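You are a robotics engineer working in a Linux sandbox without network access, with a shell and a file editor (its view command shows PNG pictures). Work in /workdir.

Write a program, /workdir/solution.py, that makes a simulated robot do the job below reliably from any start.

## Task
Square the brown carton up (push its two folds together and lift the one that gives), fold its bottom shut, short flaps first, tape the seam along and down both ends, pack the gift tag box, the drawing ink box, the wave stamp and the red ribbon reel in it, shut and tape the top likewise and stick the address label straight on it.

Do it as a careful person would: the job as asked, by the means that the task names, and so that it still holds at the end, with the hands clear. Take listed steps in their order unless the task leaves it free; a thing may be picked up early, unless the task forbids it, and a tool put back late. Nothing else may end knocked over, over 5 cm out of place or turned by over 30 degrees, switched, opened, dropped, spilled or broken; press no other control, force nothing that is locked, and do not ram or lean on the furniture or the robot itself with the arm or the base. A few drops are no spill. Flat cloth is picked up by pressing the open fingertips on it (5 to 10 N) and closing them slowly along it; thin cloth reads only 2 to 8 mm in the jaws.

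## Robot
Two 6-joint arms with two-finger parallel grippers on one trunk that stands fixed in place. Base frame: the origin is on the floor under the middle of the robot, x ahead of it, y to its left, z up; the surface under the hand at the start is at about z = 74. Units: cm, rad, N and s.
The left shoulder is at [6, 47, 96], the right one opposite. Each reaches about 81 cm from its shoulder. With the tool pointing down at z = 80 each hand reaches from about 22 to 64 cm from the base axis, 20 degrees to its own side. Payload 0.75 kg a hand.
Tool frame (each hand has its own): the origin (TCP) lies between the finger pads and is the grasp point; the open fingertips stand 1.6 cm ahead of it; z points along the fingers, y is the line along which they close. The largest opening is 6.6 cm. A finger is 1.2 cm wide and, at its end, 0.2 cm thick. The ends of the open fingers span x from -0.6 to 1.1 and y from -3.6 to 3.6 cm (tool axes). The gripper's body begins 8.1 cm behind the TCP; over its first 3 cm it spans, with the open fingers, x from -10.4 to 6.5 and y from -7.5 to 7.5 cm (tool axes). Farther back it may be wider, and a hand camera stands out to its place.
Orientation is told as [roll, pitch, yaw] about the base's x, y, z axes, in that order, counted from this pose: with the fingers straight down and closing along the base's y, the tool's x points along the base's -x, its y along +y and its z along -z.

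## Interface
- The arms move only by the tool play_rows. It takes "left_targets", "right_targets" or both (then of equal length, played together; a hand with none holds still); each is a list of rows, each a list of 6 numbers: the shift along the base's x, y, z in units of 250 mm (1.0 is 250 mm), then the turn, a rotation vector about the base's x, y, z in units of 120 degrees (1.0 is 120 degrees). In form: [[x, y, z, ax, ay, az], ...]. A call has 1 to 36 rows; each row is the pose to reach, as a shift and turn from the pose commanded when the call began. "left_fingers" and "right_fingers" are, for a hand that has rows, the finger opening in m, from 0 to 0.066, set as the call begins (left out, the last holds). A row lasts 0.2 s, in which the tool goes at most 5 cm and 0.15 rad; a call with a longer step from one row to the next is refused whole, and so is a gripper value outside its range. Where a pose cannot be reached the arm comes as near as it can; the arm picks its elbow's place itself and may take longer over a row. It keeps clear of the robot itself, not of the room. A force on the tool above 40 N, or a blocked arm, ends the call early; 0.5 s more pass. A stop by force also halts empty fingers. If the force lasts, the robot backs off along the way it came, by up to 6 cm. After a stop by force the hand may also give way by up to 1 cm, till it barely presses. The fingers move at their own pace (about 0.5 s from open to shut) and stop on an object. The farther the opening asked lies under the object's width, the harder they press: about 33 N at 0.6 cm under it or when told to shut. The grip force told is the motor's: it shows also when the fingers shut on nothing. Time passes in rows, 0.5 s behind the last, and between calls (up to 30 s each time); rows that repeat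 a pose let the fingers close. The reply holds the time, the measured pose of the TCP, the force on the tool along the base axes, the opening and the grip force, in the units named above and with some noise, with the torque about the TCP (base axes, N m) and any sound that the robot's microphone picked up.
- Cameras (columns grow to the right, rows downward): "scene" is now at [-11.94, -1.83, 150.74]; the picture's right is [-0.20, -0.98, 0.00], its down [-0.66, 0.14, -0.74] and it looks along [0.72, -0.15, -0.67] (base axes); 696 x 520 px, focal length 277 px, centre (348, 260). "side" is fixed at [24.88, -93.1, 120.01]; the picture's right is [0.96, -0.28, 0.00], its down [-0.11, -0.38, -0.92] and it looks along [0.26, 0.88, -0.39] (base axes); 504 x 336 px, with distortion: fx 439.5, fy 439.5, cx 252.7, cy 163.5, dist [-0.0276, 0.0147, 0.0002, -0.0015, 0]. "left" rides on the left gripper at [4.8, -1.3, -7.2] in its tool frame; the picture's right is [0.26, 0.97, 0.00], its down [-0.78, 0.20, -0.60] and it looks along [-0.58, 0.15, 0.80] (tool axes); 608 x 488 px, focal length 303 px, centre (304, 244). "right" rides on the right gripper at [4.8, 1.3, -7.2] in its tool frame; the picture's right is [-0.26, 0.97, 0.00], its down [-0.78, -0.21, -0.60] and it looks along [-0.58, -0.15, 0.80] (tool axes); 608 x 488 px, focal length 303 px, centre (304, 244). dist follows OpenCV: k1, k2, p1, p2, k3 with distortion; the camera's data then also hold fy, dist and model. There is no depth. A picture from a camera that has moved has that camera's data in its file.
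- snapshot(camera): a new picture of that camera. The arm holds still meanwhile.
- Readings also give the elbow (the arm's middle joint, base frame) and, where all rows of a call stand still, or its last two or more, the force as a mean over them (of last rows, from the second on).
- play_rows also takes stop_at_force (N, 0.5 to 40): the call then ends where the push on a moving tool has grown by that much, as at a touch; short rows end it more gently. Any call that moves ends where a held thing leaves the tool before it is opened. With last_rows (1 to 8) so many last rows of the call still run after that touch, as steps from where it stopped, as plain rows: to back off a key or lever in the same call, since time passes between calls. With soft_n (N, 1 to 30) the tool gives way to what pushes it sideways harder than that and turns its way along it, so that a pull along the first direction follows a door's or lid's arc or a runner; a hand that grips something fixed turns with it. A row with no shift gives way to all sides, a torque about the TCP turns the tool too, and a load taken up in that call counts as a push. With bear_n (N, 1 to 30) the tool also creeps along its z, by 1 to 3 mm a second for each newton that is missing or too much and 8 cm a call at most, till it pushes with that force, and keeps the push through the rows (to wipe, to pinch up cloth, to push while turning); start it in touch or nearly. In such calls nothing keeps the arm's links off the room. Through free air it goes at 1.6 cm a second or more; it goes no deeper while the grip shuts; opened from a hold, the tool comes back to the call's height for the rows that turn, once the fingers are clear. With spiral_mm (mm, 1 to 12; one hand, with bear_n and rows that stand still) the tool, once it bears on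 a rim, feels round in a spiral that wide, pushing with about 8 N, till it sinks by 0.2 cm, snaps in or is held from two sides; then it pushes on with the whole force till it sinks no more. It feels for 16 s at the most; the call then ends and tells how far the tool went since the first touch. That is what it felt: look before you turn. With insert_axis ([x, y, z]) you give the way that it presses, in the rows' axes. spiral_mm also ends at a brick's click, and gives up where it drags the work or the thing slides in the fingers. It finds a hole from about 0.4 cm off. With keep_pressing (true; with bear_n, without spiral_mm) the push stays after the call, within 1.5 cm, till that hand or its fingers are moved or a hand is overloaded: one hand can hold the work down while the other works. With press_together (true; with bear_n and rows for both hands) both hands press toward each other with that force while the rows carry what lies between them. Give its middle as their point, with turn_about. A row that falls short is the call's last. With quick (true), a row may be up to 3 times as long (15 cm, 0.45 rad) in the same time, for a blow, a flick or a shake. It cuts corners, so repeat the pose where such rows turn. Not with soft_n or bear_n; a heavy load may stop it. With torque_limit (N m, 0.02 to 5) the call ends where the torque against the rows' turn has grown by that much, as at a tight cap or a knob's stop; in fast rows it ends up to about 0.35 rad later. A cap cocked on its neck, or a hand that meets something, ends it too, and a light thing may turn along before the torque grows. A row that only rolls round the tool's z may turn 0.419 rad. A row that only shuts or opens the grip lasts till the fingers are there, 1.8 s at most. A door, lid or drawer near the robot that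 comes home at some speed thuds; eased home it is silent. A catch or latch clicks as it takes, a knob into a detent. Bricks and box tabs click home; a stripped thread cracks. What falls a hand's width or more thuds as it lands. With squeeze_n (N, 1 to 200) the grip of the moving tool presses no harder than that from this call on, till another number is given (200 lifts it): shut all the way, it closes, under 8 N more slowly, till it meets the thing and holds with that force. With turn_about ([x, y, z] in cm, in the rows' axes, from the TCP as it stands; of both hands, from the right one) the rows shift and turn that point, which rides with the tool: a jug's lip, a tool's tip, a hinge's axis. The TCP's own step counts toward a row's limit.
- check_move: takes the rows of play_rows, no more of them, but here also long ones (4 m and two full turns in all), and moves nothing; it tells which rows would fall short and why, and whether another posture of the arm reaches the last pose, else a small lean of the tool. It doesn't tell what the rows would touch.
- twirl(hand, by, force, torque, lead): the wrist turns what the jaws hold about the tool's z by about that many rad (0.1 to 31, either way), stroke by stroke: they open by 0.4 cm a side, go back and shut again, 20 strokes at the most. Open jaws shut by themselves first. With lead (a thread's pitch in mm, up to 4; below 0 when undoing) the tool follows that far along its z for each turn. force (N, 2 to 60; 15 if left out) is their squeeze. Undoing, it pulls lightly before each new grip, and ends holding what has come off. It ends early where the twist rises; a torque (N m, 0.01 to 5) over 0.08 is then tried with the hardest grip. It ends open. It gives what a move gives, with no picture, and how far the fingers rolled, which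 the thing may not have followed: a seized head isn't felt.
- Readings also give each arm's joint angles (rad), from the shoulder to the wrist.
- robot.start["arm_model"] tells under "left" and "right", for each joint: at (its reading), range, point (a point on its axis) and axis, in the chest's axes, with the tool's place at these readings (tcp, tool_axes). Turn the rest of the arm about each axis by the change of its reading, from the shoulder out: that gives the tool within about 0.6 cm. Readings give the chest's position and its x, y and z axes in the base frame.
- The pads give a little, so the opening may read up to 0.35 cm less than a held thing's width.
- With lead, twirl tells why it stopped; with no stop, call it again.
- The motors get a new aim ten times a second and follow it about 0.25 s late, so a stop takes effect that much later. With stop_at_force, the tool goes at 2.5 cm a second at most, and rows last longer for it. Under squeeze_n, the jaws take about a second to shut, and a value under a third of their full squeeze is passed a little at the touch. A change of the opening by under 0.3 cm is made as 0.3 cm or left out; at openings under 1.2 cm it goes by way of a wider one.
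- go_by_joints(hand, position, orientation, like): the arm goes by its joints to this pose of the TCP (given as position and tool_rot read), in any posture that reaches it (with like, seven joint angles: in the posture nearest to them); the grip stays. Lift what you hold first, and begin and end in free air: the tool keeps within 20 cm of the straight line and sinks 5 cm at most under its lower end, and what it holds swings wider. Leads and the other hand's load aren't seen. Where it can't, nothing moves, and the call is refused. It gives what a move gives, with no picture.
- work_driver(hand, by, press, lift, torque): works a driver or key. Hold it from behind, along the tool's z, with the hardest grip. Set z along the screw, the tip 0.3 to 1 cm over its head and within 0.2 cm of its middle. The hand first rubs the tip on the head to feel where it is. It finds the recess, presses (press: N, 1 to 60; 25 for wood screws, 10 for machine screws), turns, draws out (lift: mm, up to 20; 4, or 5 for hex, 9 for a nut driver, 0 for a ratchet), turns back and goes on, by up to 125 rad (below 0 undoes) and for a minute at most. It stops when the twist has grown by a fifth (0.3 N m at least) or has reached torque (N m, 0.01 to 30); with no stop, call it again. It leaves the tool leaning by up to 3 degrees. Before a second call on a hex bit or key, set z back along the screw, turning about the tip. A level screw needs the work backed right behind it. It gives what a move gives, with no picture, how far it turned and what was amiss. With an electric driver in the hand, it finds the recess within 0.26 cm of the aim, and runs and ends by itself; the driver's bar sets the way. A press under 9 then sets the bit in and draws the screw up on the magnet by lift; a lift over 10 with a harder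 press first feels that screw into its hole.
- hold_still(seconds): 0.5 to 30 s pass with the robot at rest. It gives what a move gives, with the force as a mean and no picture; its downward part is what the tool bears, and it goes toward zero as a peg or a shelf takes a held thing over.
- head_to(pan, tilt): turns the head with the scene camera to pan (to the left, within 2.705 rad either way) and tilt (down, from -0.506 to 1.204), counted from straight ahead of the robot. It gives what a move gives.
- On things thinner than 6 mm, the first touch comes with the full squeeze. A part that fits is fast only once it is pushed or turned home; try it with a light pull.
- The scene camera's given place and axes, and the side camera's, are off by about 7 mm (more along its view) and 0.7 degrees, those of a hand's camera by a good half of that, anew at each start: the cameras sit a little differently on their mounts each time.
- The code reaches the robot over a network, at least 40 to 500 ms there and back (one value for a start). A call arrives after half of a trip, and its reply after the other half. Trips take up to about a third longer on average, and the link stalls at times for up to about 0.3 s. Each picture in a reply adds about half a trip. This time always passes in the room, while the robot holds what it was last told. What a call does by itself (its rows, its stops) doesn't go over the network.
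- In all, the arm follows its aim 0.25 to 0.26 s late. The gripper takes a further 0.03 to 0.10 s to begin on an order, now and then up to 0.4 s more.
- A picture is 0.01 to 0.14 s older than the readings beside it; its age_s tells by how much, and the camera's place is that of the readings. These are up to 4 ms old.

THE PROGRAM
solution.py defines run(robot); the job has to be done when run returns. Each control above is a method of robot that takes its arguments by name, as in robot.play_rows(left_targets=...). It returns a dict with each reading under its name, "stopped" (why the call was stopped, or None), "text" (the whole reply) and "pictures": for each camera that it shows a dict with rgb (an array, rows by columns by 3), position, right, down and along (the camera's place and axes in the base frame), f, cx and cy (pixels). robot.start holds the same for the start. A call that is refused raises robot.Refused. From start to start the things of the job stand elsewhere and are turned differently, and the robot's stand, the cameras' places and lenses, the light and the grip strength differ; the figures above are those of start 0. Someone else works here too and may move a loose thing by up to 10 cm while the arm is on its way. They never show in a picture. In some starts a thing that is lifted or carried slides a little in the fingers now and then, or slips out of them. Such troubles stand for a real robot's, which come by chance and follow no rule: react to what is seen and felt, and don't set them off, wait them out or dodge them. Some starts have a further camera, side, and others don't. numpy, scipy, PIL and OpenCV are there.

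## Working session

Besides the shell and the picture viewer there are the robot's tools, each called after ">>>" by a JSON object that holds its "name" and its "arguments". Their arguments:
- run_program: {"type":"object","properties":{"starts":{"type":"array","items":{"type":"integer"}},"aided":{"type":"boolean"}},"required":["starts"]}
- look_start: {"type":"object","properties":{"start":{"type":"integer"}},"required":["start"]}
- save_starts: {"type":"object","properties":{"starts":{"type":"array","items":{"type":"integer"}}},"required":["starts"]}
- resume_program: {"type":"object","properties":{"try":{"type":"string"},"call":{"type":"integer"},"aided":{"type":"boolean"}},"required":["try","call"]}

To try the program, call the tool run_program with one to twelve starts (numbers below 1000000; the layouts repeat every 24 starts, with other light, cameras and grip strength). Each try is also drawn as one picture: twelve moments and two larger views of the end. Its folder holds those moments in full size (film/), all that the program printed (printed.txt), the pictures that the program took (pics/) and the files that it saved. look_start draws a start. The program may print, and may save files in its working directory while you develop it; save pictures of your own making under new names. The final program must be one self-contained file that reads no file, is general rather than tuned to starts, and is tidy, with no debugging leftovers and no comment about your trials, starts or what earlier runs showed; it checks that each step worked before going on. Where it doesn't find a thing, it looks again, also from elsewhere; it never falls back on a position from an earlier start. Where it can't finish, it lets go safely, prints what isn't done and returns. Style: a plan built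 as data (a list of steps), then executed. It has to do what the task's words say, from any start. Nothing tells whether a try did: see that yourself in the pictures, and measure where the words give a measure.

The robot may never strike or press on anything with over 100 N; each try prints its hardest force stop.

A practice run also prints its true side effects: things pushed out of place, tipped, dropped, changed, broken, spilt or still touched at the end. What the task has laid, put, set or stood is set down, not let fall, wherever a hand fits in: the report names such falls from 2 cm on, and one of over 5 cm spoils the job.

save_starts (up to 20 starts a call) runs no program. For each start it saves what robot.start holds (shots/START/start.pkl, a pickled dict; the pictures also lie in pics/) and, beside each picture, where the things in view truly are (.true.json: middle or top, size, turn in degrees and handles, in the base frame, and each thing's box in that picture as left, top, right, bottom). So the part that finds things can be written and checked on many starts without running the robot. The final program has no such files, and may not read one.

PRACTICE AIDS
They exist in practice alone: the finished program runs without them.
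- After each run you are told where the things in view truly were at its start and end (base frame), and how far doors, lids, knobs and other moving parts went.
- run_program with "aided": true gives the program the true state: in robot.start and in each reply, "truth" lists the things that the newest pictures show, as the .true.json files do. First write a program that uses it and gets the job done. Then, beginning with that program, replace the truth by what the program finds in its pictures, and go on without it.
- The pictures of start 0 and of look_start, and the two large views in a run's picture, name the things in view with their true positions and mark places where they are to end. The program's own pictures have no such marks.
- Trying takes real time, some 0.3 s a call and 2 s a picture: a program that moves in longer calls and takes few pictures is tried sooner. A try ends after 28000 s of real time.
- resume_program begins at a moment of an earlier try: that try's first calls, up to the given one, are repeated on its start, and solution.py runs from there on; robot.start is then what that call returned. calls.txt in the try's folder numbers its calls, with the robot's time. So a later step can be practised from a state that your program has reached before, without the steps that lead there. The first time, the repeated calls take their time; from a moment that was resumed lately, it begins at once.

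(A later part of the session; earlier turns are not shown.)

```bash
cd /workdir; cat src/f_handling.py; cat dev/harness.py; cat dev/x1.py
```

```text
# ---------------------------------------------------------------- taking and setting down

GUN_GRIP, GUN_CENTRE = vec(4.5, 0, -0.5), vec(9.4, 1.8, 0)
GUN_HULL = np.vstack([cuboid((-6.5, 24.7), (-4.4, 1), (-2.9, 2.9)), drum(12.6, 2.5, 5.3, (-2.9, 2.9), 8)])
GUN_WEIGHT = 4.4
GRASP_CHOICES = ({}, dict(tilts=(-8, 8, 30, 42, 47), beyonds=(-1.8, 1.8)),
                 dict(tilts=(0, 15, 30, 42, 47), askews=(-32, -24, -14, 14, 24, 32), beyonds=(-1.2, 0, 1.2)))
WORKING_GRIPS, CARRYING_GRIPS = ((42, 180), (47, 180), (36, 180)), ((42, 180), (15, 0), (5, 0))


def hand_points(width):
    fingers = [(x, side * y, TIP - d) for d in np.arange(0, 8.2, 1.35) for side in (1, -1)
               for x in (-0.35 - 0.15 * d, 0.85 + 0.25 * d) for y in (width / 2, width / 2 + 0.2 + 0.4 * d)]
    return np.vstack([fingers, cuboid((-2.2, 2.2), np.linspace(-8, 8, 7), (-7,)), cuboid((4, 6.5), (-3, 0, 3), (-7, -9))])


def obstacles(job, but=None):
    """Upright blocks around what stands on the table: (x, y, yaw), half length, half width, top."""
    blocks = [(goods.place[:3], *(vec(*goods.size[:2]) / 2 * (0.9 if goods.is_round else 1)), TABLE + goods.size[2])
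              for goods in job.goods if goods is not but and goods.place is not None]
    blocks += [(job.label[:3], 5.7, 4.0, LABEL_HEIGHT + 0.4), (job.label[:3] + level(job.label[2]) * 3.1, 6.6, 6.1, LABEL_HEIGHT + 0.4)]
    if job.gun is not None:
        blocks.append((job.gun + level(job.gun[2]) * 9 + level(job.gun[2] + 90) * 1.7, 15.7, 6.2, TABLE + 5.8))
    if job.tube is not None:
        blocks.append((job.tube[:3] + level(job.tube[2] - 90) * 7, 12.3, 17.2, TABLE + 1))
    if job.box is not None:
        blocks.append((vec(*job.box.middle[:2], job.box.heading), LENGTH / 2 + 1, WIDTH / 2 + 2, job.floor - 2))
    return blocks


def clearance(points, blocks):
    least = 9.0
    for (x, y, yaw), half_length, half_width, top in blocks:
        local = (points - vec(x, y, top)) @ yawed(yaw)
        beyond = np.column_stack([abs(local[:, :2]) - (half_length, half_width), local[:, 2]])
        least = min(least, (np.linalg.norm(beyond.clip(0), axis=1) + beyond.max(1).clip(None, 0)).min())
    return least


@dataclass(frozen=True)
class Grasp:
    """askew: how far the hand is turned from the thing's length; beyond: how far beyond its middle the fingertips take it."""
    heading: float
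    tilt: float
    askew: float = 0.0
    beyond: float = 0.0

    def pose(self, goods, place):
        ahead = level(self.heading - self.askew) * self.beyond + level(self.heading) * goods.depth / 2 * tand(self.tilt)
        return tip_at(at_height(place, place[3] + goods.size[2] - goods.depth) + ahead, aim(self.heading, self.tilt))


def span(goods, askew):
    """How wide a thing is between fingers that stand askew to it."""
    return goods.size[1] / cosd(askew) + 1.3 * abs(tand(askew))


def opening_for(goods, askew=0):
    return min(WIDEST, span(goods, askew) + 1.9)


def merit(job, hand, goods, place, grasp):
    """How well a hand can come down around a thing; below 0 if it cannot."""
    pose = grasp.pose(goods, place)
    overhang = abs(grasp.beyond) + goods.size[1] / 2 * abs(tand(grasp.askew)) - goods.size[0] / 2
    room, joints = job.arms[hand].posture_for([shifted(pose, UP * 7), pose])
    if room < 0.04 or span(goods, grasp.askew) > WIDEST - 0.8 or overhang > -0.7:
        return -9.0
    points = pose[0] + hand_points(opening_for(goods, grasp.askew)) @ pose[1].T
    clear = min(clearance(points + UP * rise, obstacles(job, goods)) for rise in (0, 2.5, 5))
    awkward = abs(grasp.tilt - 20) * 0.004 + abs(grasp.askew) * 0.015 + abs(grasp.beyond) * 0.05
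    return min(clear - 0.2, 1.0) + min(room, 0.3) * (clear > 0.2) * (joints[4] > 0) - awkward


def best_grasp(job, hand, goods, place, tilts=(20, 8, 30, 42), askews=(0,), beyonds=(0,)):
    """(merit, grasp) of the best way to take a thing."""
    outward = heading_of(place[:3] - job.arms[hand].shoulder)
    grasps = [Grasp(wrap(place[2] + turn + askew), tilt, askew, beyond)
              for turn, tilt, askew, beyond in itertools.product(range(0, 360, goods.period), tilts, askews, beyonds)]
    return max(((merit(job, hand, goods, place, grasp) - abs(wrap(grasp.heading - outward)) * 0.001, grasp)
                for grasp in grasps if abs(wrap(grasp.heading - outward)) < 125), key=lambda option: option[0])


def without_carton(job, picture):
    """The picture with the carton left out, which is as brown as the stamp."""
    box = job.box
    picture.hide(tube_shape(job.tube) if box is None else box_shape(box.middle[2])(vec(*box.middle[:2], box.heading, box.skew, *box.folds)))
    return picture


def search_goods(job, goods):
    """Look for a thing that is not where it was; it may have tumbled."""
    goods.place = None
    taken = obstacles(job)
    for picture in (without_carton(job, picture) for picture in views(job)):
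        fits = [(fit_goods(picture, replace(goods, lie=lie), vec(48, y, 0, TABLE), 22), lie) for lie in range(len(goods.lies)) for y in (5, -25, -55, -85)]
        fits = [(fit, lie) for fit, lie in fits if fit.good and fit.edges > 0.65 and clearance(at_height(fit.values, TABLE - 2)[None], taken) > 0]
        log('search', goods.name, *[(lie, np.round(fit.values[:3]).tolist(), round(fit.edges * 100), round(fit.fill * 100)) for fit, lie in fits])
        if fits:
            fit, goods.lie = max(fits, key=lambda option: option[0].edges + 0.3 * option[0].fill)
            goods.place = np.append(fit.values[:3], TABLE)
            return
    raise Trouble(f'the {goods.name} is not to be seen')


def look_closely(job, hand, goods):
    """Where the hand's camera sees a thing, or None; if it does not lie as was thought, the other ways are tried."""
    picture = without_carton(job, job.look(hand))
    fit = fit_goods(picture, goods, goods.place, 13)
    if fit.good and fit.edges > 0.75:
        return fit.values
    fits = [fit_goods(picture, replace(goods, lie=lie), goods.place, 13) for lie in range(len(goods.lies))]
    lie = max(range(len(fits)), key=lambda lie: fits[lie].good * (fits[lie].edges + 0.15 * (lie == goods.lie)))
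    log('lies', goods.name, lie, [(round(fit.edges * 100), round(fit.fill * 100)) for fit in fits])
    if not fits[lie].good:
        return None
    goods.lie = lie
    return fits[lie].values


def close_in(job, hand, goods, grasp):
    """Bring the open fingers around a thing by the hand's camera; returns the grasp as it then is, or None if the thing is elsewhere."""
    planned, lie = goods.place, goods.lie
    for first in (True, False):
        place = None if first else find_goods(job.look(hand), goods, goods.place, 3)
        if place is None and (place := look_closely(job, hand, goods)) is None:
            log('lost', goods.name, first)
            goods.place = None
            return None
        goods.place = np.append(place[:3], TABLE)
        turn = 0 if goods.period == 15 else wrap(place[2] + grasp.askew - grasp.heading, goods.period)
        log(goods.name, hand, round(grasp.heading), grasp.tilt, grasp.askew, 'moved', place[:2] - planned[:2], round(turn), 'z', place[3] - 74, 'err', ti(goods.name) and place[:2] - ti(goods.name)[0][:2])
        if norm(place[:2] - planned[:2]) > 4 or abs(turn) > 12 or goods.lie != lie:
            return None
        grasp, place[3] = replace(grasp, heading=grasp.heading + turn), TABLE + np.clip(place[3] - TABLE, -0.4, 0.6)
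        pose = grasp.pose(goods, place)
        job.move({hand: shifted(pose, UP * (goods.depth + 1.3))}, speed=8)
        job.settle(hand, within=0.15)
    return grasp if job.descend(hand, pose) else None


def pick(job, hand, goods, **choices):
    """Take a thing from the table; False if this hand cannot get at it."""
    arm = job.arms[hand]
    for _ in range(5):
        if goods.place is None:
            search_goods(job, goods)
        worth, grasp = best_grasp(job, hand, goods, goods.place, **choices)
        if worth < -1:
            return False
        pose = grasp.pose(goods, goods.place)
        job.travel({hand: [shifted(pose, UP * 9 - level(grasp.heading) * (6 - grasp.tilt / 10)), pose]}, job.floor, {hand: opening_for(goods, grasp.askew)})
        grasp = close_in(job, hand, goods, grasp)
        if grasp is None:
            continue
        job.grip(hand, 0, 6, squeeze_n=16)
        log('   width', arm.width)
        if not goods.size[1] - 0.65 < arm.width < span(goods, grasp.askew) + 0.35:
            raise Trouble(f'the {goods.name} is not rightly in the fingers ({arm.width} cm)')
        corners = goods.shape(vec(*goods.place[:2], grasp.heading - grasp.askew, TABLE))[0][1]
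        arm.load = (corners - arm.pose[0]) @ arm.pose[1]
        job.held[hand], goods.place = (goods, grasp), None
        job.shift(hand, UP * 2.5, speed=6)
        return True
    raise Trouble(f'the {goods.name} does not stay where it is seen')


def check_hold(job, hand):
    if job.arms[hand].width < job.held[hand][0].size[1] - 1:
        raise Slipped(f'the {job.held[hand][0].name} has slipped')


def put(job, hand, place):
    """Set what a hand holds down on the table."""
    goods, grasp = job.held[hand]
    pose = replace(grasp, heading=place[2] + grasp.askew).pose(goods, place)
    job.travel({hand: [shifted(pose, UP * 2), pose]}, job.floor)
    check_hold(job, hand)
    job.settle(hand, within=0.4)
    job.move({hand: shifted(pose, -UP * 0.15)}, speed=4, hold=1)
    job.arms[hand].load, job.held[hand], goods.place = None, None, place
    job.grip(hand, opening_for(goods, grasp.askew), 3)
    job.shift(hand, UP * (goods.depth + 2), speed=8)


def room_for(job, goods, place):
    body = placed(cuboid(*(np.linspace(-size / 2, size / 2, 4) for size in goods.size[:2]), (-2,)), place, TABLE)
    return min(clearance(body, obstacles(job, goods)), body[:, 0].min() - job.edge)


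def drag(job, ways, force):
    """Press with the fingertips at the first pose of each way and drag what is under them along it."""
    job.press({hand: way[0] for hand, way in ways.items()}, force)
    job.move({hand: way[1:] for hand, way in ways.items()}, speed=6, hold=2)
    job.move({hand: shifted(way[-1], UP * 2.5) for hand, way in ways.items()}, speed=8, push=dict.fromkeys(ways, NONE))


def raking_way(goods, place, by, axes):
    """The fingertips on top of a thing, a little behind its middle so that it does not tip."""
    top = at_height(place, TABLE + goods.size[2] + 0.4) - unit(by) * 1.1 - unit(at_height(axes[:, 2], 0)) * 0.3
    return [tip_at(top + by * share, axes) for share in (0, 0.5, 1)]


def plan_rake(job, goods):
    """The hand, its axes and the shift that bring a thing best within reach."""
    place, options = goods.place, []
    for by in (level(heading) * distance for distance in (5, 8, 12) for heading in range(90, 271, 20)):
        target = place + np.append(by, 0)
        on_table = target[1] <= max(place[1], job.label[1] + 2)
        if not on_table or room_for(job, goods, target) < 0.5 or room_for(job, goods, (place + target) / 2) < -0.5:
            continue
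        worth = max(best_grasp(job, hand, goods, target)[0] for hand in HANDS) + 0.5 * abs(unit(by) @ level(place[2]))
        for hand, tilt, turn in itertools.product(HANDS, (28, 38, 46), (0, -25, 25)):
            axes = aim(heading_of(place[:3] - job.arms[hand].shoulder) + turn, tilt)
            way = raking_way(goods, place, by, axes)
            clear = min(clearance(tcp + hand_points(0) @ axes.T, obstacles(job, goods)) for tcp, _ in way)
            if clear > 0.3 and job.arms[hand].posture_for([shifted(way[0], UP * 6)] + way)[0] > 0.04:
                options.append((worth + min(clear, 1.5) * 0.3 - norm(by) * 0.01 - tilt * 0.003, hand, axes, by))
    if not options:
        raise Trouble(f'no hand can get at the {goods.name}')
    return max(options, key=lambda option: option[0])[1:]


def rake(job, goods):
    """Slide a thing that no hand can take to where one can."""
    hand, axes, by = plan_rake(job, goods)
    planned = goods.place
    way = raking_way(goods, planned, by, axes)
    job.park(OTHER[hand])
    job.travel({hand: [shifted(way[0], UP * 7 - unit(at_height(axes[:, 2], 0)) * 3)] + way}, job.floor, {hand: 5})
    job.settle(hand)
    place = look_closely(job, hand, goods)
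    log('rake', goods.name, hand, planned, place, by, ti(goods.name))
    goods.place = None if place is None else np.append(place[:3], TABLE)
    if place is None or norm(place[:2] - planned[:2]) > 4:
        return
    way = raking_way(goods, place, by, axes)
    job.move({hand: shifted(way[0], UP * 2)}, speed=8, fingers={hand: 0})
    job.settle(hand)
    drag(job, {hand: way}, 5)
    goods.place[:2] += by[:2]


def free_place(job, hand, spots):
    """Of these spots, the first one with room for what a hand holds and where the right hand can take it again."""
    goods, grasp = job.held[hand]
    options = []
    for rank, (x, y) in enumerate(spots):
        outward = heading_of(vec(x, y, 0) - job.arms[hand].shoulder)
        for turn in (0, -35, 35):
            place = vec(x, y, outward + turn, TABLE)
            worth = min(room_for(job, goods, place) - 0.5, merit(job, hand, goods, place, replace(grasp, heading=place[2] + grasp.askew)))
            if worth > 0 and hand == 'left':
                worth = min(worth, best_grasp(job, 'right', goods, place, (20, 30))[0])
            if worth > 0.9:
                return place
            options.append((worth, -rank, turn, place))
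    worth, _, _, place = max(options, key=lambda option: option[:3])
    if worth < -0.5:
        raise Trouble(f'there is no room for the {goods.name}')
    return place


def is_aside(job, goods):
    return goods.place is not None and goods.place[1] < -66


def shelf_spots(job):
    return [(job.edge + x, y) for x, y in ((7, -90), (19, -89), (7, -78), (19, -77), (8, -100), (28, -78))]


def set_down(job, hand):
    """The right hand sets what it holds aside; the left one sets it in the middle, for the right one to take."""
    middle = [(job.edge + x, y) for y in (1, 4, -2, 12) for x in (8, 12, 5, 16, 20)]
    put(job, hand, free_place(job, hand, middle if hand == 'left' else shelf_spots(job)))


def move_one(job, hands, waiting):
    """Move the one of these goods that is best to take; False if none of the hands can take any."""
    for choices in GRASP_CHOICES if 'left' in hands else GRASP_CHOICES[:1]:
        options = [(best_grasp(job, hand, goods, goods.place, **choices)[0], hand, goods) for hand in hands for goods in waiting]
        worth, hand, goods = max(options, key=lambda o: o[0] + 2 * (o[1] == 'right' and o[0] > 0.3))
        if worth > 0.3:
            job.park(OTHER[hand])
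            if pick(job, hand, goods, **choices):
                set_down(job, hand)
            return True
    if 'left' in hands:
        rake(job, goods)
    return 'left' in hands


def move_aside(job, hands):
    """Carry the goods out of the carton's way to the right."""
    for _ in range(16):
        for goods in job.goods:
            if goods.place is None:
                search_goods(job, goods)
        waiting = [goods for goods in job.goods if not is_aside(job, goods)]
        if not waiting or not move_one(job, hands, waiting):
            return
    raise Trouble('the goods are still in the way')


def gun_way(place, grip):
    """From above the lying gun down to its handle.  grip: the hand's tilt and roll."""
    pose = at_height(place, GUN_MIDDLE) + yawed(place[2]) @ GUN_GRIP, aim(place[2], *grip)
    return [shifted(pose, UP * 8), pose]


def easiest(arm, ways):
    """The key of the first way that leaves the joints room enough, else of the one that leaves most."""
    return max(ways, key=lambda key: min(arm.posture_for([shifted(ways[key][0], UP * 3)] + ways[key])[0], 0.12))


def take_gun(job, grips=WORKING_GRIPS):
    arm = job.right
    if arm.load is not None:
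        return
    for _ in range(4):
        planned = job.gun
        grip = easiest(arm, {grip: gun_way(planned, grip) for grip in grips})
        job.travel({'right': gun_way(planned, grip)}, job.floor, {'right': 5.5})
        job.gun = find_gun(job.look('right'), planned, 12)
        t = SPY.fresh.get('blue tape gun')
        log('gun', grip, planned, job.gun, t and (t['handles'], t['yaw']))
        if job.gun is None:
            job.gun = next((found for picture in views(job) if (found := find_gun(picture, planned, 16)) is not None), planned)
        elif norm(job.gun[:2] - planned[:2]) < 3.5 and abs(job.gun[2] - planned[2]) < 8:
            break
    else:
        raise Trouble('the tape gun is not to be found')
    pose = gun_way(job.gun, grip)[1]
    job.move({'right': shifted(pose, UP * 3.5)}, speed=10)
    job.settle('right')
    job.move({'right': pose}, speed=6, hold=1)
    job.grip('right', 0, 5, squeeze_n=200)
    if not 1.6 < arm.width < 3.0:
        raise Trouble(f'the tape gun is not rightly in the fingers ({arm.width} cm)')
    if job.gun_home is None:
        job.gun_home = job.gun
    arm.load, job.gun, job.gun_grip = (GUN_HULL - GUN_GRIP) @ aim(0, *grip), None, grip
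    job.gun_hold = vec(4.7, 0, 0), aim(0, grip[0] + 4, grip[1])
    job.shift('right', UP * 4, speed=6, push={'right': UP * GUN_WEIGHT})


def lay_gun(job, place):
    """Lay the gun down at a place; turned a little about its middle, if the wrist would have to pass its dead point."""
    places = {turn: place + (yawed(place[2]) - yawed(place[2] + turn)) @ GUN_CENTRE + UP * turn for turn in (0, 5, 10, -5, 15, -10, 20, -15, -20)}
    place = places[easiest(job.right, {turn: gun_way(turned, job.gun_grip) for turn, turned in places.items()})]
    pose = gun_way(place, job.gun_grip)[1]
    job.travel({'right': [shifted(pose, UP * 5), pose]}, job.floor + 1.5, push={'right': UP * GUN_WEIGHT})
    job.move({'right': shifted(pose, UP * 0.6)}, speed=4, push={'right': NONE}, hold=1)
    job.right.load, job.gun = None, place
    job.grip('right', 5.5)
    job.shift('right', UP * 6 - level(place[2]) * job.gun_grip[0] / 20, speed=8)


def park_gun(job):
    take_gun(job, CARRYING_GRIPS)
    lay_gun(job, vec(job.edge + 12, -63, 0))


def return_gun(job):
    take_gun(job)
    lay_gun(job, job.gun_home)


# ================= DEV HARNESS =================
import glob, pickle, os, traceback
np.set_printoptions(precision=1, suppress=True, linewidth=170)
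STOP = None; FROM = None; EXTRA = None; QUIET = True
def freeze(o):
    if isinstance(o, dict): return ('#dict', [(freeze(k), freeze(v)) for k, v in o.items()])
    if isinstance(o, (list, tuple, set)): return ('#' + type(o).__name__, [freeze(v) for v in o])
    if type(o).__name__ in globals() and hasattr(o, '__dict__'): return ('#obj', type(o).__name__, freeze(o.__dict__))
    return o
def thaw(o):
    if not isinstance(o, tuple): return o
    if o[0] == '#goods': return o[1]
    if o[0] == '#dict': return {thaw(k): thaw(v) for k, v in o[1]}
    if o[0] == '#obj':
        x = object.__new__(globals()[o[1]]); x.__dict__.update(thaw(o[2])); return x
    return {'#list': list, '#tuple': tuple, '#set': set}[o[0]](thaw(v) for v in o[1])
class Spy:
    def __init__(s, robot):
        s.r = robot; s.start = robot.start; s.Refused = robot.Refused; s.n = 0; s.t = robot.start['t']; s.pics = 0
        s.truth = {t['name']: t for t in robot.start.get('truth', [])}; s.fresh = {}; s.shots = []; s.job = None; s.step = ''; s.pending = None
    def __getattr__(s, name):
        def call(**k):
            if s.pending:
                n, st, hs = s.pending; s.pending = None
                open('trace.txt', 'a').write(re.sub(r' +', ' ', f'{n} {s.t:.0f} ' + '>'.join(st[-3:]) + ''.join(f' {h[0].upper()} {a.goal[0]} d{a.pose[0] - a.goal[0]} F{np.round(a.force)} w{a.width}' for h in hs for a in [s.job.arms[h]])).replace('[ ', '[').replace('. ', ' ').replace('.]', ']') + '\n')
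            r = getattr(s.r, name)(**k); s.n += 1; s.t = r.get('t', s.t)
            if name == 'play_rows':
                s.pending = (s.n, [f.name for f in traceback.extract_stack()[:-1] if f.name not in ('go', 'run', 'execute', '<module>', '_run_code', '_run_module_as_main', 'play', '_play_till_stop', 'call')], [h for h in HANDS if h + '_targets' in k])
            if r.get('stopped'): log('STOP', r['stopped'][:120])
            odd = [x for x in r if not x.startswith(('left_', 'right_', 'chest', 'head')) and not x.startswith(('stops so', 'stopped in', 'taken')) and 'joints allow' not in x and x not in ('t', 'stopped', 'text', 'pictures', 'truth', 'heard')]
            if odd: log('ODD', s.n, name, {x: str(r[x])[:150] for x in odd})
            open('text.txt', 'a').write(f'#{s.n} {name} ' + r.get('text', '')[:1500] + '\n')
            if r.get('heard') and 'rip' not in r['heard'] or 'snap' in str(r.get('heard')): log('heard', r['heard'])
            if name == 'snapshot':
                s.pics += 1; s.fresh = {t['name']: t for t in r.get('truth', [])}; s.truth.update(s.fresh)
                raw = {a: b for a, b in r['pictures'][k['camera']].items() if a != 'rgb'}
                s.shots.append(dict(n=s.n, t=s.t, step=s.step, camera=k['camera'], raw=raw, truth=s.fresh, job=state(s.job)))
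                pickle.dump(s.shots, open('shots.pkl', 'wb'))
            return r
        return call
_print = print
def print(*a):
    _print(' '.join(map(str, a))[:110])
def state(job): return freeze({k: v for k, v in job.__dict__.items() if k != 'robot'})
def log(*a):
    t = ' '.join([f'{SPY.t:.0f}'] + [str(np.round(x, 1) if isinstance(x, (float, np.ndarray)) else x) for x in a])
    t = re.sub(r' +', ' ', t).replace('[ ', '[').replace(' ]', ']')
    open('log.txt', 'a').write(t + '\n')
    if not QUIET: print(t)
def true_carton(T=None):
    T = {k[13:]: v for k, v in (SPY.fresh if T is None else T).items() if k.startswith('brown carton')}
    a = [T[k]['now'] for k in ('left wall', 'right wall') if k in T] + [180 - T[k]['now'] for k in ('back wall',) if k in T]
    th = math.radians(a[0]) if a else math.pi / 2
    e = vec(math.cos(th), -math.sin(th), 0); n = vec(math.sin(th), math.cos(th), 0)
    mid = {'front': -7 * e + vec(0, .175, 0), 'back': 7 * e - vec(0, .175, 0), 'left': vec(-10, 0, 0) - .175 * n, 'right': vec(10, 0, 0) + .175 * n}
    P = []
    for k, t in T.items():
        w = k.split()
        if k == '': P.append((mid['front'], t['centre']))
        elif k.endswith('wall'): P.append((mid[w[0]], t['centre']))
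        elif k.endswith('flap'): P.append((mid[w[0]] + UP * (5.07 if w[0] in ('front', 'back') else 4.68) * (1 if w[1] == 'top' else -1), t['pivot']))
    if len(P) < 3: return None
    A = np.array([p[0] for p in P]); B = np.array([p[1] for p in P], float)
    K = Rotation.align_vectors(B - B.mean(0), A - A.mean(0))[0].as_matrix(); c = B.mean(0) - K @ A.mean(0)
    return c, K, math.degrees(th), {''.join(x[0] for x in k.split()[:2]): round(t['now']) for k, t in sorted(T.items()) if k.endswith('flap')}
def tc(tag='', snap=False):
    if snap: SPY.snapshot(camera='scene')
    r = true_carton()
    if r: log(tag, 'TRUE c', r[0], 'ex', round(heading_of(r[1][:, 0]), 1), 'ez', str(np.round(r[1][:, 2], 2).tolist()), 'th', round(r[2]), ' '.join(f'{k}{v}' for k, v in r[3].items() if abs(v) > 4))
def ti(name):
    t = SPY.fresh.get(name)
    return (vec(*t['centre']), t['yaw'], t.get('tilt')) if t else None
def true_gun(T, near):
    t = T.get('blue tape gun')
    if not t: return None
    H = vec(*t['handles'][0]); d = vec(*t['centre']) - H
    def res(x):
        G = exp_rot(x)
        return [*(G @ vec(9.37, 1.8, 0) - d) * 5, math.degrees(math.acos(np.clip(G[2, 2], -1, 1))) - t['tilt'], wrap(heading_of(G[:, 0]) - t['yaw']) * math.hypot(G[0, 0], G[1, 0]) * .5]
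    return H, exp_rot(least_squares(res, log_rot(near)).x)
def tg(*fit):
    job = SPY.job; box = job.box; G = job.right.pose[1] @ job.gun_hold[1].T; t = true_gun(SPY.fresh, G); c = true_carton(); B = np.array([box.along, box.across, UP])
    o = ['gun est', B @ (on_gun(job, ROLLER) - box.top), 'bank', round(math.degrees(G[2, 2]))]
    if t and c:
        ex = c[1][:, 0] * np.sign(c[1][:, 0] @ box.along); B = np.array([ex, np.cross(UP, ex), UP])
        o += ['TRUE', B @ (t[0] + t[1] @ ROLLER - c[0] - UP * 5.25), 'bank', round(math.degrees(t[1][2, 2])), 'yaw', round(math.degrees(t[1][:, 2] @ ex)), 'lean', round(math.degrees(math.atan2(t[1][:, 0] @ ex, -t[1][2, 0])))]
    log(*o, 'F', np.round(B @ job.right.force), *fit)
def arms(tag='', hands=HANDS):
    log(tag, *[x for h in hands for a in [SPY.job.arms[h]] for x in (h[0].upper(), a.pose[0], 'd', a.pose[0] - a.goal[0], 'F', np.round(a.force), 'w', a.width)])
def run(robot):
    global SPY
    SPY = Spy(robot); job = SPY.job = Job(SPY); first = 0; saved = []
    if robot.start['t'] > 0:
        for f in sorted(glob.glob('/workdir/runs/*/steps.pkl'), reverse=True):
            hit = [e for e in pickle.load(open(f, 'rb')) if -6 < e['t'] - SPY.t < 3 and all(abs(e['p'][h] - job.arms[h].joints).max() < 0.02 for h in HANDS if len(e['p'][h]) == 6) and len(e['p']['left']) == 6]
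            if hit:
                e = hit[-1]
                if FROM: e = ([x for x in hit if x['next'] == FROM] or hit)[0]
                job.__dict__.update(thaw(e['job'])); job.left, job.right = job.arms['left'], job.arms['right']; job.held = {h: v and (next(g for g in job.goods if g.name == v[0].name), v[1]) for h, v in job.held.items()}; SPY.n = e['n']
                for a in job.arms.values():
                    for k, v in Arm(a.name).__dict__.items(): a.__dict__.setdefault(k, v)
                name = FROM or e['next']; first = [p[0] for p in PLAN].index(name) if name else len(PLAN); print('resumed', f[14:17], name); break
        else: print('NO STATE'); return
    def wrapped(i, what, act):
        def go(job, *a):
            SPY.step = what
            try: act(job, *a)
            except Exception as e:
                log('TROUBLE in', what, ':', str(e)[:150], [f.name + ':' + str(f.lineno) for f in traceback.extract_tb(e.__traceback__)[1:(4 if isinstance(e, Trouble) else 12)]]); raise
            saved.append(dict(t=SPY.t, n=SPY.n, p={h: job.arms[h].joints - job.arms[h].misread for h in HANDS}, job=state(job), next=PLAN[i + 1][0] if i + 1 < len(PLAN) else None))
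            pickle.dump(saved, open('steps.pkl', 'wb')); log(f'#{SPY.n} {what}')
        return go
    last = [p[0] for p in PLAN].index(STOP) + 1 if STOP else len(PLAN)
    execute(job, [(p[0], wrapped(i, p[0], p[1]), *p[2:]) for i, p in enumerate(PLAN)][first:last])
    if EXTRA and 'hands clear' in SPY.step: EXTRA(job)
    print('pictures', SPY.pics, 'last step:', SPY.step, SPY.n)
def inspect(job):
    b = job.box
    if b is None: return
    try:
        for hand, pose in (('right', (b.top + b.along * 16 + UP * 12 - b.across * 6, aim(b.heading + 150, 15))), ('right', (b.top - b.along * 3 + UP * 13, aim(b.heading + 60, 5)))):
            job.travel({hand: pose}, job.floor, {hand: WIDEST}); job.look(hand); log('label', ti('address label')); tc()
        job.park()
    except Trouble as e: log('inspect', e)

def tape_a(job):
    find_box(job)
    take_gun(job)
    stages = TO_FAR_END + UP_FAR_END + OVER_FAR_EDGE + ONTO_TOP + ALONG_TOP + OVER_NEAR_EDGE + DOWN_NEAR_END + CUT
    job.travel({'right': [gun_at(job, 15, 0, 10, -16), gun_at(job, 15, 2, 12)] + [gun_at(job, *stage[:3]) for stage in stages]},
               LOW_FLOOR, push={'right': UP * GUN_WEIGHT})
    hold_flaps(job)
    start_tape(job)
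    roll_tape(job, OVER_FAR_EDGE)
    roll_tape(job, ONTO_TOP, feel=True)
    hold_at(job, 0, 5.2)
    roll_tape(job, ALONG_TOP, feel=True)
    hold_at(job, 2, 0.5)
    job.stay(['left'], 2, push={'left': -job.box.along * 3 - UP * 14})
def tape_b(job):
    roll_tape(job, OVER_NEAR_EDGE)
    roll_tape(job, DOWN_NEAR_END, feel=True)
    cut_tape(job)
    job.stay(['left'], 2, push={'left': NONE})
    job.shift('left', UP * 3, speed=8)
    job.travel({'right': gun_at(job, 15, 5, 10, -22)}, job.floor, push={'right': UP * GUN_WEIGHT})
    job.shift('left', UP * 8 + vec(0, 10, 0))
    find_box(job, park=()); bare_spots(job.look(), job.box, TOP_SPOTS + [(-10.35, -d) for d in (.8, 1.7, 2.5, 3.2, 4, 5, 6)])
i = [p[0] for p in PLAN].index('tape the bottom')
PLAN[i:] = [('tape the bottom', tape_a), ('tape b', tape_b)]
ATTEMPTS = 1
```

```bash
cd /workdir; cat tmp/sub.py st.sh tl.sh tf.sh; cat tmp/t.py
```

```text
def sub(p,*pairs):
    p='/workdir/'+p; s=open(p).read()
    for a,b in zip(pairs[::2],pairs[1::2]):
        assert a in s,(p,a)
        s=s.replace(a,b)
    open(p,'w').write(s)
def cut(p,a,b,new):
    p='/workdir/'+p; s=open(p).read(); i=s.index(a); j=s.index(b,i+1) if b else len(s)
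    open(p,'w').write(s[:i]+new+s[j:])
#!/bin/bash
cd /workdir
for d in runs/$1_*; do echo == $d; grep 'TROUBLE\|ODD' $d/log.txt|cut -c1-${2:-150}; grep '#' $d/log.txt|tail -1; done
#!/bin/bash
# tl.sh run start t0 t1 : compact taping log
awk -v a=$3 -v b=$4 '$1>=a && $1<=b' /workdir/runs/$1_start$2/log.txt | grep -v ' part ' | awk '/ stage /{s=$3" "$4" "$5" w"$7" h"$8; next} /gun est/{sub(/gun est/,s" est"); s=""} {print}' | sed 's/ bank/ b/g; s/\. / /g; s/\.\]/]/g; s/ez \[[^]]*\]//' | cut -c1-${5:-150}
#!/bin/bash
# tf.sh run start t0 t1
/workdir/tl.sh $1 $2 $3 $4 200 | grep -v 'box \[\|flaps\|TRUE c' | sed 's/ w2\.[0-9]//; s/\] b -\?[0-9]* TRUE/]/; s/ b -\?[0-9]* yaw -\?[0-9]*//; s/\] -\?[0-9.]* -\?[0-9.]*$/]/; s/ est / /; s/lean/l/'
exec(open('/workdir/tmp/mock.py').read())
import traceback,warnings; warnings.simplefilter('ignore')
log=tc=tg=ti=arms=lambda *a,**k: None
def touch_table(job,p): job.move(p)
Motion.feel=lambda s,p: (s.move(p),dict.fromkeys(p,0.))[1]
Arm.force=property(lambda s:vec(0,0,20),lambda s,v:None)
def look_closely(job,h,g): return g.place.copy()
def see_long_flaps(job): return find_box(job).folds[:2]
def has_risen(job,h): return True
_li=lies_inside
def lies_inside(job,g):
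    try: _li(job,g)
    except AttributeError: pass
    return True
def wall_angle(job,*a):
    job.tube[3]=next(A); job.floor = max(LOW_FLOOR, TABLE + WIDTH * sind(min(job.tube[3], 90)) + 4); return job.tube[3]
def refine(pic,shape,guess,*a,**k): return Fit(np.array(guess,float),1,1,1)
def find_box(job,park=HANDS):
    if park: job.park(*park)
    if SP and job.box.middle[2]<80 and job.box.folds[0]==0: SP.pop(); job.box.folds[:2]=0 if SP else -27
    job.floor = job.box.middle[2] + LONG_HINGE + FLAP * max(map(cosd, job.box.folds)) + 2.5
    return job.box
def stands(job): job.park(); return job.box is not None
def find_gun(p,g,r): return g
def find_label(p,g,r): return g if r==8 else None
def find_goods(p,goods,g,r): return g.copy()
def sight_gun(job,*t): job.gun_hold=(vec(4.7,0,0),aim(0,BETA,180)); return 3
def bare_spots(p,b,s): return s if traceback.extract_stack()[-2].name=='turn_over' else []
class H(list):
    def __contains__(s,x): return True
Job.heard=property(lambda s:H(),lambda s,v:None)
for st,edge,hd,BETA in ((0,28,18,42),(21,35,18,52),(16,23,12,58),(22,28,24,36),(2,30,18,45),(16,28,18,45)):
    job,m=mockjob(st); job.edge=edge; job.tube=vec(max(42.5,edge+8.5)-1,-15.5,hd,2,TABLE); A=iter((90,90,90,90)); SP=[1,1,1]
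    job.gun_home=job.gun; job.gun=vec(edge+12,-63,0)
    for g,(x,y) in zip(job.goods,shelf_spots(job)): g.place=vec(x,y,heading_of(vec(x,y,0)-job.right.shoulder),TABLE)
    print(st,job.label)
    for p in PLAN[6:]:
        m.width=lambda h,w:max(w,next(g for g in GOODS if g.name==p[2]).size[1] if p[1] is pack else 2.1 if p[1] in (tape_seam,park_gun,return_gun,check_tape) and h=='right' else .3 if p[1] in (turn_round,fold_long_flaps,fold_short_flaps,stand_up) else 0)
        m.least=9; t0=m.t; m.clear=9; L=job.label; m.blocks=[(L[:3]+level(L[2])*2.6,6,6,81.45),(L[:3],5.7,3.8,81.5)]
        try:
            p[1](job,*p[2:])
            if m.clear<1.5 and p[1] is not take_label: print('    FEEDER',p[0],round(m.clear,1),m.cwhere)
            if m.least<.12: print('    ',p[0],round(m.least,2),m.where)
        except Trouble as e: print(edge,hd,p[0],e,[f.name+':'+str(f.lineno) for f in traceback.extract_tb(e.__traceback__)][1:]); break
    else: print('ok',m.t,m.gbj,m.calls)
```

```bash
cd /workdir; ls runs | tail -30 | tr '\n' ' '; echo; grep -h 'moved' runs/08[0-4]*/log.txt | awk '{s=$0; sub(/.*moved \[/,"",s); split(s,a,/[ \]]+/); if (a[1]*a[1]+a[2]*a[2]>6) print}' | cut -c1-110 | head -12; for s in 1 2 5; do echo == $s; grep -A4 ' crease R' runs/084_start$s/log.txt | grep 'box \[\|TRUE\|crease' | sed 's/ez \[[^]]*\]//' | cut -c1-150 | head -9; done
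```

```text
081_start2 081_start5 081_start8 082_start0 082_start1 082_start10 082_start12 082_start14 082_start19 082_start4 082_start5 083_start0 083_start1 083_start10 083_start12 083_start14 083_start16 083_start19 083_start2 083_start4 083_start5 084_start1 084_start10 084_start12 084_start16 084_start2 084_start5 085_start5 086_start2 087_start2 
176 red ribbon reel right 51 20 moved [0.4 2.9] 0 z 0.3
231 wave stamp right 76 20 moved [13.3 9.6] -6 z 0.0
264 wave stamp right 76 30 moved [9.1 5.7] -5 z 0.4
293 wave stamp right 77 20 moved [6.4 8.2] 1 z 0.5
288 wave stamp left -76 20 moved [1.9 -6.9] -2 z -0.2
264 gift tag box right 126 20 moved [8.6 3.2] 0 z -0.6
261 wave stamp right 73 20 0 moved [3. 4.6] 7 z -0.5 err [-0.2 0.5]
267 wave stamp left -91 8 0 moved [4.6 -6.1] 8 z -0.4 err [0.7 -0.5]
285 wave stamp left -84 20 0 moved [3.5 -4.5] 2 z -0.7 err [0.8 -0.7]
323 wave stamp left -76 20 0 moved [6.7 -8.1] 1 z -0.3 err [0.4 -0.4]
276 gift tag box right 125 20 0 moved [0.9 5.4] -7 z 0.2 err [0.3 0.4]
229 wave stamp right -17 30 0 moved [-8.1 -7.] -57 z -0.0 err [-7.3 -18.]
== 1
408 crease R [50.6 -20.3 90.] d [0.3 -0.1 1.2] F [4. 2. 11.] w 3.1
408 TRUE c [45.5 -13.1 86.3] ex -62.1  th 86 fb-15 lb43 rb29
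415 box [45.3 -13. -62.5 4.6 -2.8 -14.9 49.9 50.] 0.8 0.9 1.0
415 TRUE c [45.3 -13. 86.1] ex -62.7  th 85 fb-15 lb43 rb27
426 crease R [50.9 -21.1 89.4] d [0.3 -0.2 0.5] F [-1. -1. 10.] w 3.8
426 TRUE c [45.9 -14.1 86.6] ex -62.7  th 85 fb-15 lb43 rb40
432 box [45.5 -13.5 -62.8 4.7 -2.1 -16. 49.9 50.] 0.8 0.9 1.0
432 TRUE c [45.5 -13.5 86.1] ex -63.1  th 85 fb-15 lb43 rb27
444 crease R [50.9 -21.6 88.8] d [0.1 -0.2 -0.1] F [1. 2. 4.] w 2.2
== 2
352 crease R [47.7 -22. 88.8] d [-0. 0.1 -0.1] F [3. 2. 3.] w 2.1
352 TRUE c [42.9 -13.9 86.1] ex -66.7  th 88 lb62 rb154
358 box [43.4 -15.1 -66.3 2.5 -0.6 -1.3 86.7 50.1] 1.0 0.9 0.9
358 TRUE c [43.3 -15. 86.1] ex -66.3  th 88 lb61 rb86
372 crease R [40.5 -5.9 89.6] d [0.1 0.2 0.7] F [2. 3. 1.] w 2.1
372 TRUE c [43.4 -14.8 86.4] ex -66.0  th 87 lb152 rb86
378 box [43.3 -14.1 -65.8 2.8 -0.9 -2. 85.2 88.] 0.9 1.0 0.9
378 TRUE c [43.2 -14. 86.1] ex -65.9  th 87 lb88 rb86
== 5
433 crease R [49. -22.6 89.] d [0.1 0.1 0.1] F [1. 1. -2.] w 2.0
433 TRUE c [44.6 -13.9 86.2] ex -67.7  th 88 lb62 rb155
439 box [44.9 -14.9 -67.3 2.5 -0.9 -0.1 86.3 49.7] 1.0 0.9 1.0
439 TRUE c [45.1 -14.8 86.1] ex -67.2  th 87 lb62 rb88
453 crease R [42.4 -5.8 89.3] d [0.2 0. 0.4] F [-2. -2. -2.] w 2.0
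453 TRUE c [44.9 -14.6 86.2] ex -67.3  th 87 lb155 rb88
460 box [44.4 -13.7 -67.4 2.7 -1.2 0.2 84.7 88.] 1.0 0.9 0.9
460 TRUE c [44.6 -13.6 86.1] ex -67.4  th 87 lb92 rb88
1288 crease R [48.7 -22.8 82.6] d [0.1 0.1 0.6] F [-2. -2. -0.] w 2.1
```

```bash
cd /workdir; sed -n '/^class Fit/,$p' src/c_vision.py | head -190
```

```text
class Fit:
    values: np.ndarray
    edges: float
    fill: float
    shown: float

    @property
    def good(self):
        return self.edges > 0.5 and self.fill > 0.4 and self.shown > 0.3


def adjust(sights, guess, spread, slacks, on_dark=False):
    """Move outlines onto the edges in pictures.  sights: (picture, shape) pairs with common parameters.

    spread: how far each parameter may be from the guess; slacks: how far off the edges are looked for, round by round.
    Returns the parameters and, for each sight, the shares of its outline that lie on edges and in plain view.
    """
    guess, spread = np.array(guess, float), np.array(spread, float)
    units = np.diag(spread)[spread > 0]
    step = np.zeros(len(units))
    for slack in slacks:
        values, tables, shown = guess + step @ units, [], []
        for picture, shape in sights:
            table, plain = edge_table(picture, shape, values, units, slack, on_dark)
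            tables.append(table)
            shown.append(plain)
        table = np.vstack(tables)
        if len(table) < 8:
            return values, [(0.0, 0.0)] * len(sights)
        (offsets, fine, width), slopes = table[:, :3].T, table[:, 3:]
        change = np.zeros_like(step)
        for _ in range(6):
            weight = 1 / (1 + ((offsets - slopes @ change) / np.maximum(0.6 * fine, width * 0.35)) ** 2) ** 2 / (2 * fine) ** 2
            change = np.linalg.solve(slopes.T * weight @ slopes + np.eye(len(step)), slopes.T * weight @ offsets - step)
        step = step + change
    hits = [(abs(table[:, 0] - table[:, 3:] @ change) < 1.2 * table[:, 1]).sum() for table in tables]
    return guess + step @ units, [(min(1.0, count / max(sum(plain), 8)), float(np.mean(plain))) for count, plain in zip(hits, shown)]


def edge_table(picture, shape, values, units, slack, on_dark):
    """For each point of an outline with an edge near it: the edge's offset, its sharpness and the width searched, in pixels,
    then how the point moves with each parameter.  Also, for all points, whether they are in plain view."""
    parts = shape(values)
    if not parts:
        return np.zeros((0, 3 + len(units))), [False]
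    scale = picture.focal / norm(parts[0][1].mean(0) - picture.eye)
    fine = max(1.0, 0.12 * scale)
    width = round(max(2 * fine, slack * scale))
    pixels, *nudged = (picture.project(np.vstack([part for _, part in shape(values + 1e-3 * unit)])) for unit in [0, *units])
    found, shown = [np.zeros((0, 6))], [False]
    for names, rows in outline_samples(picture, parts).items():
        if len(rows):
            offset, plain = edge_offsets(picture, names, on_outline(pixels, rows), rows[:, 3:], width, on_dark)
            found.append(np.column_stack([rows, offset])[np.isfinite(offset)])
            shown += list(plain)
    rows = np.vstack(found)
    slopes = [(on_outline(moved - pixels, rows) * rows[:, 3:5]).sum(1) * 1e3 for moved in nudged]
    return np.column_stack([rows[:, 5], np.full((len(rows), 2), (fine, width)), *slopes]), shown


def refine(picture, shape, guess, spread, slack=1.5, on_dark=False):
    """Fit one shape to one picture."""
    values, [(edges, shown)] = adjust([(picture, shape)], guess, spread, slack * vec(1, 1, 0.6, 0.4, 0.25, 0.15), on_dark)
    parts, like, area = shape(values), 0.0, 1e-6
    for names in {names for names, _ in parts if names}:
        inside = stencil([picture.project(p) for n, p in parts if n == names], picture.clear.shape)
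        like += (picture.paint(names) * inside).sum()
        area += (np.maximum(picture.clear, names == 'robot') * inside).sum()
    return Fit(values, edges, float(like / area), shown)


def locate(picture, shape, guess, reach, turns, spread, on_dark=False):
    """Search for a shape within reach of a guess, then fit it."""
    rough = search(picture, shape, guess, reach, turns)
    if norm(rough[:2] - guess[:2]) > 3:
        rough = search(picture, shape, rough, 3, np.array(turns) - (rough[2] - guess[2]))
    return refine(picture, shape, rough, spread, on_dark=on_dark)
```

```bash
cd /workdir; awk '$1>=300 && $1<=620' runs/084_start1/log.txt | sed 's/ez \[[^]]*\]//' | cut -c1-135 | head -60
```

```text
300 79 L [39.2 -4.4 75.3] d [0.3 -0. 0.1] F [-5. 11. 7.] w 0.0 R [44.9 -28.3 88.] d [-0.1 -0.6 -0.5] F [6. -5. 3.] w 3.5
302 92 L [39.2 -4.4 75.3] d [0.3 -0. 0.1] F [-6. 10. 7.] w 0.0 R [44. -24.8 88.7] d [-0.3 0.2 -0.2] F [4. -3. 6.] w 3.1
302 tube [41.8 -15.3 13.9 92.4 74.] 0.9 1.0 0.7
302 TRUE c [41.9 -15.1 81.5] ex -75.4  th 92 
303 bear R [44. -24.8 88.8] d [-0.3 0.2 -0.1] F [5. -2. 10.] w 3.1
305 bear R [44. -24.7 88.6] d [-0.3 0.2 -0.2] F [-3. -6. 21.] w 3.1
308 left off L [35.4 9. 87.1] d [0. -0.1 -0.2] F [3. -3. -2.] w 0.0 R [43.9 -24.3 88.6] d [-0.4 0.7 -0.2] F [-2. -3. 19.] w 3.2
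308 TRUE c [41.8 -14.8 81.3] ex -75.5  th 94 
309 101 R [43.2 -22. 88.3] d [-0.5 0.9 -0.4] F [2. 3. 12.] w 3.2
311 111 R [42.8 -20.2 87.8] d [-0.5 0.7 -0.4] F [-1. 2. 10.] w 3.2
312 STOP stopped in row 3 (right hand): the held thing left the tool; the commanded pose is now the measured one
313 120 R [42.3 -19.1 86.7] d [-0.4 -0. -0.6] F [-0. -0. -3.] w 3.0
314 130 R [41.9 -17.4 85.9] d [-0.4 -0. -0.2] F [-4. -3. 3.] w 3.0
316 139 R [42. -16.1 85.2] d [0.1 -0.1 0.6] F [-5. -6. 11.] w 3.1
319 over R [42. -16. 85.2] d [0.1 -0. 0.6] F [-4. -6. 10.] w 3.1
319 TRUE c [41. -10.4 79.3] ex -75.7  th 135 
333 tube [41.9 -14.1 14.8 89.8 74.] 1.0 1.0 0.9
333 TRUE c [42. -14.1 81.4] ex -75.2  th 90 
333 #225 square the carton up
333 tube [41.9 -14.1 14.8 89.8 74.] 1.0 1.0 0.9
333 TRUE c [42. -14.1 81.4] ex -75.2  th 90 
344 pinched R [31.8 -17.7 88.6] d [-0. 0.1 -0.] F [-1. -1. 0.] w 0.2
344 TRUE c [42. -14.1 81.4] ex -75.2  th 90 
348 half TRUE c [42.5 -14.3 90.5] ex -72.7  th 89 
352 up TRUE c [43.5 -14.2 88.7] ex -70.2  th 89 
361 box [43.5 -14.3 -70.3 1.5 0.2 2.2 0.7 0.5] 0.9 1.0 1.0
361 TRUE c [43.5 -14.3 86.1] ex -70.4  th 89 
361 #241 stand it on its top flaps
361 box [43.5 -14.3 -70.3 1.5 0.2 2.1 0.7 0.6] 0.9 1.0 1.0
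361 TRUE c [43.5 -14.3 86.1] ex -70.4  th 89 
387 folded L [41.9 -8.3 93.9] d [0.8 -0.4 2.5] F [-2. 4. 17.] w 6.6 R [46.7 -20.8 94.1] d [0.8 -0. 2.7] F [-3. -4. 26.] w 6.6
387 TRUE c [45.4 -12.5 86.1] ex -59.8  th 82 bb-6 fb-32 lb77 rb51
394 box [44.6 -12.6 -60.3 7.6 -3.4 0.2 50. 50.] 0.8 0.9 1.0
394 TRUE c [44.8 -12.6 86.1] ex -60.6  th 82 fb-15 lb43 rb26
394 box [44.6 -12.6 -60.3 7.7 -3.3 -13.7 50. 50.] 0.8 0.9 1.0
394 TRUE c [44.8 -12.6 86.1] ex -60.6  th 82 fb-15 lb43 rb26
408 crease R [50.6 -20.3 90.] d [0.3 -0.1 1.2] F [4. 2. 11.] w 3.1
408 TRUE c [45.5 -13.1 86.3] ex -62.1  th 86 fb-15 lb43 rb29
415 box [45.3 -13. -62.5 4.6 -2.8 -14.9 49.9 50.] 0.8 0.9 1.0
415 TRUE c [45.3 -13. 86.1] ex -62.7  th 85 fb-15 lb43 rb27
426 crease R [50.9 -21.1 89.4] d [0.3 -0.2 0.5] F [-1. -1. 10.] w 3.8
426 TRUE c [45.9 -14.1 86.6] ex -62.7  th 85 fb-15 lb43 rb40
432 box [45.5 -13.5 -62.8 4.7 -2.1 -16. 49.9 50.] 0.8 0.9 1.0
432 TRUE c [45.5 -13.5 86.1] ex -63.1  th 85 fb-15 lb43 rb27
444 crease R [50.9 -21.6 88.8] d [0.1 -0.2 -0.1] F [1. 2. 4.] w 2.2
444 TRUE c [47.5 -17.5 88.6] ex -64.6  th 87 fb-15 lb43 rb140
451 box [47.9 -16.8 -58.1 2.1 -1.7 -15.7 88. 50.] 0.9 0.9 1.0
451 TRUE c [47.9 -16.8 86.1] ex -58.5  th 88 fb-15 lb34 rb70
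462 STOP stopped in row 3 (right hand): the held thing left the tool; the commanded pose is now the measured one
466 crease R [43.8 -8.2 89.5] d [0.1 0.1 0.6] F [-4. -5. -1.] w 2.2
466 TRUE c [48. -16.8 86.2] ex -58.0  th 87 fb-15 lb148 rb70
468 #315 fold the short bottom flaps
473 box [47.7 -16.1 -58.1 2.4 -1.9 -15.5 88. 88.] 0.9 0.9 1.0
473 TRUE c [47.6 -16. 86.1] ex -58.4  th 87 fb-15 lb84 rb70
473 flaps ([53.0, -15.0], 67) ([53.0, 50.0], 57) ([-2.0, -15.0], 92) ([-2.0, 50.0], 84)
473 box [47.7 -16.1 -58.1 2.4 -1.9 -15.5 87.8 88.] 0.9 0.9 1.0
473 TRUE c [47.6 -16. 86.1] ex -58.4  th 87 fb-15 lb84 rb70
483 pinch right 0.2
492 box [43.5 -9. -29.3 2.8 -1.3 -15.7 88.4 88.] 0.9 0.9 0.9
492 TRUE c [43.4 -9. 86.1] ex -29.6  th 87 fb-14 lb84 rb70
```

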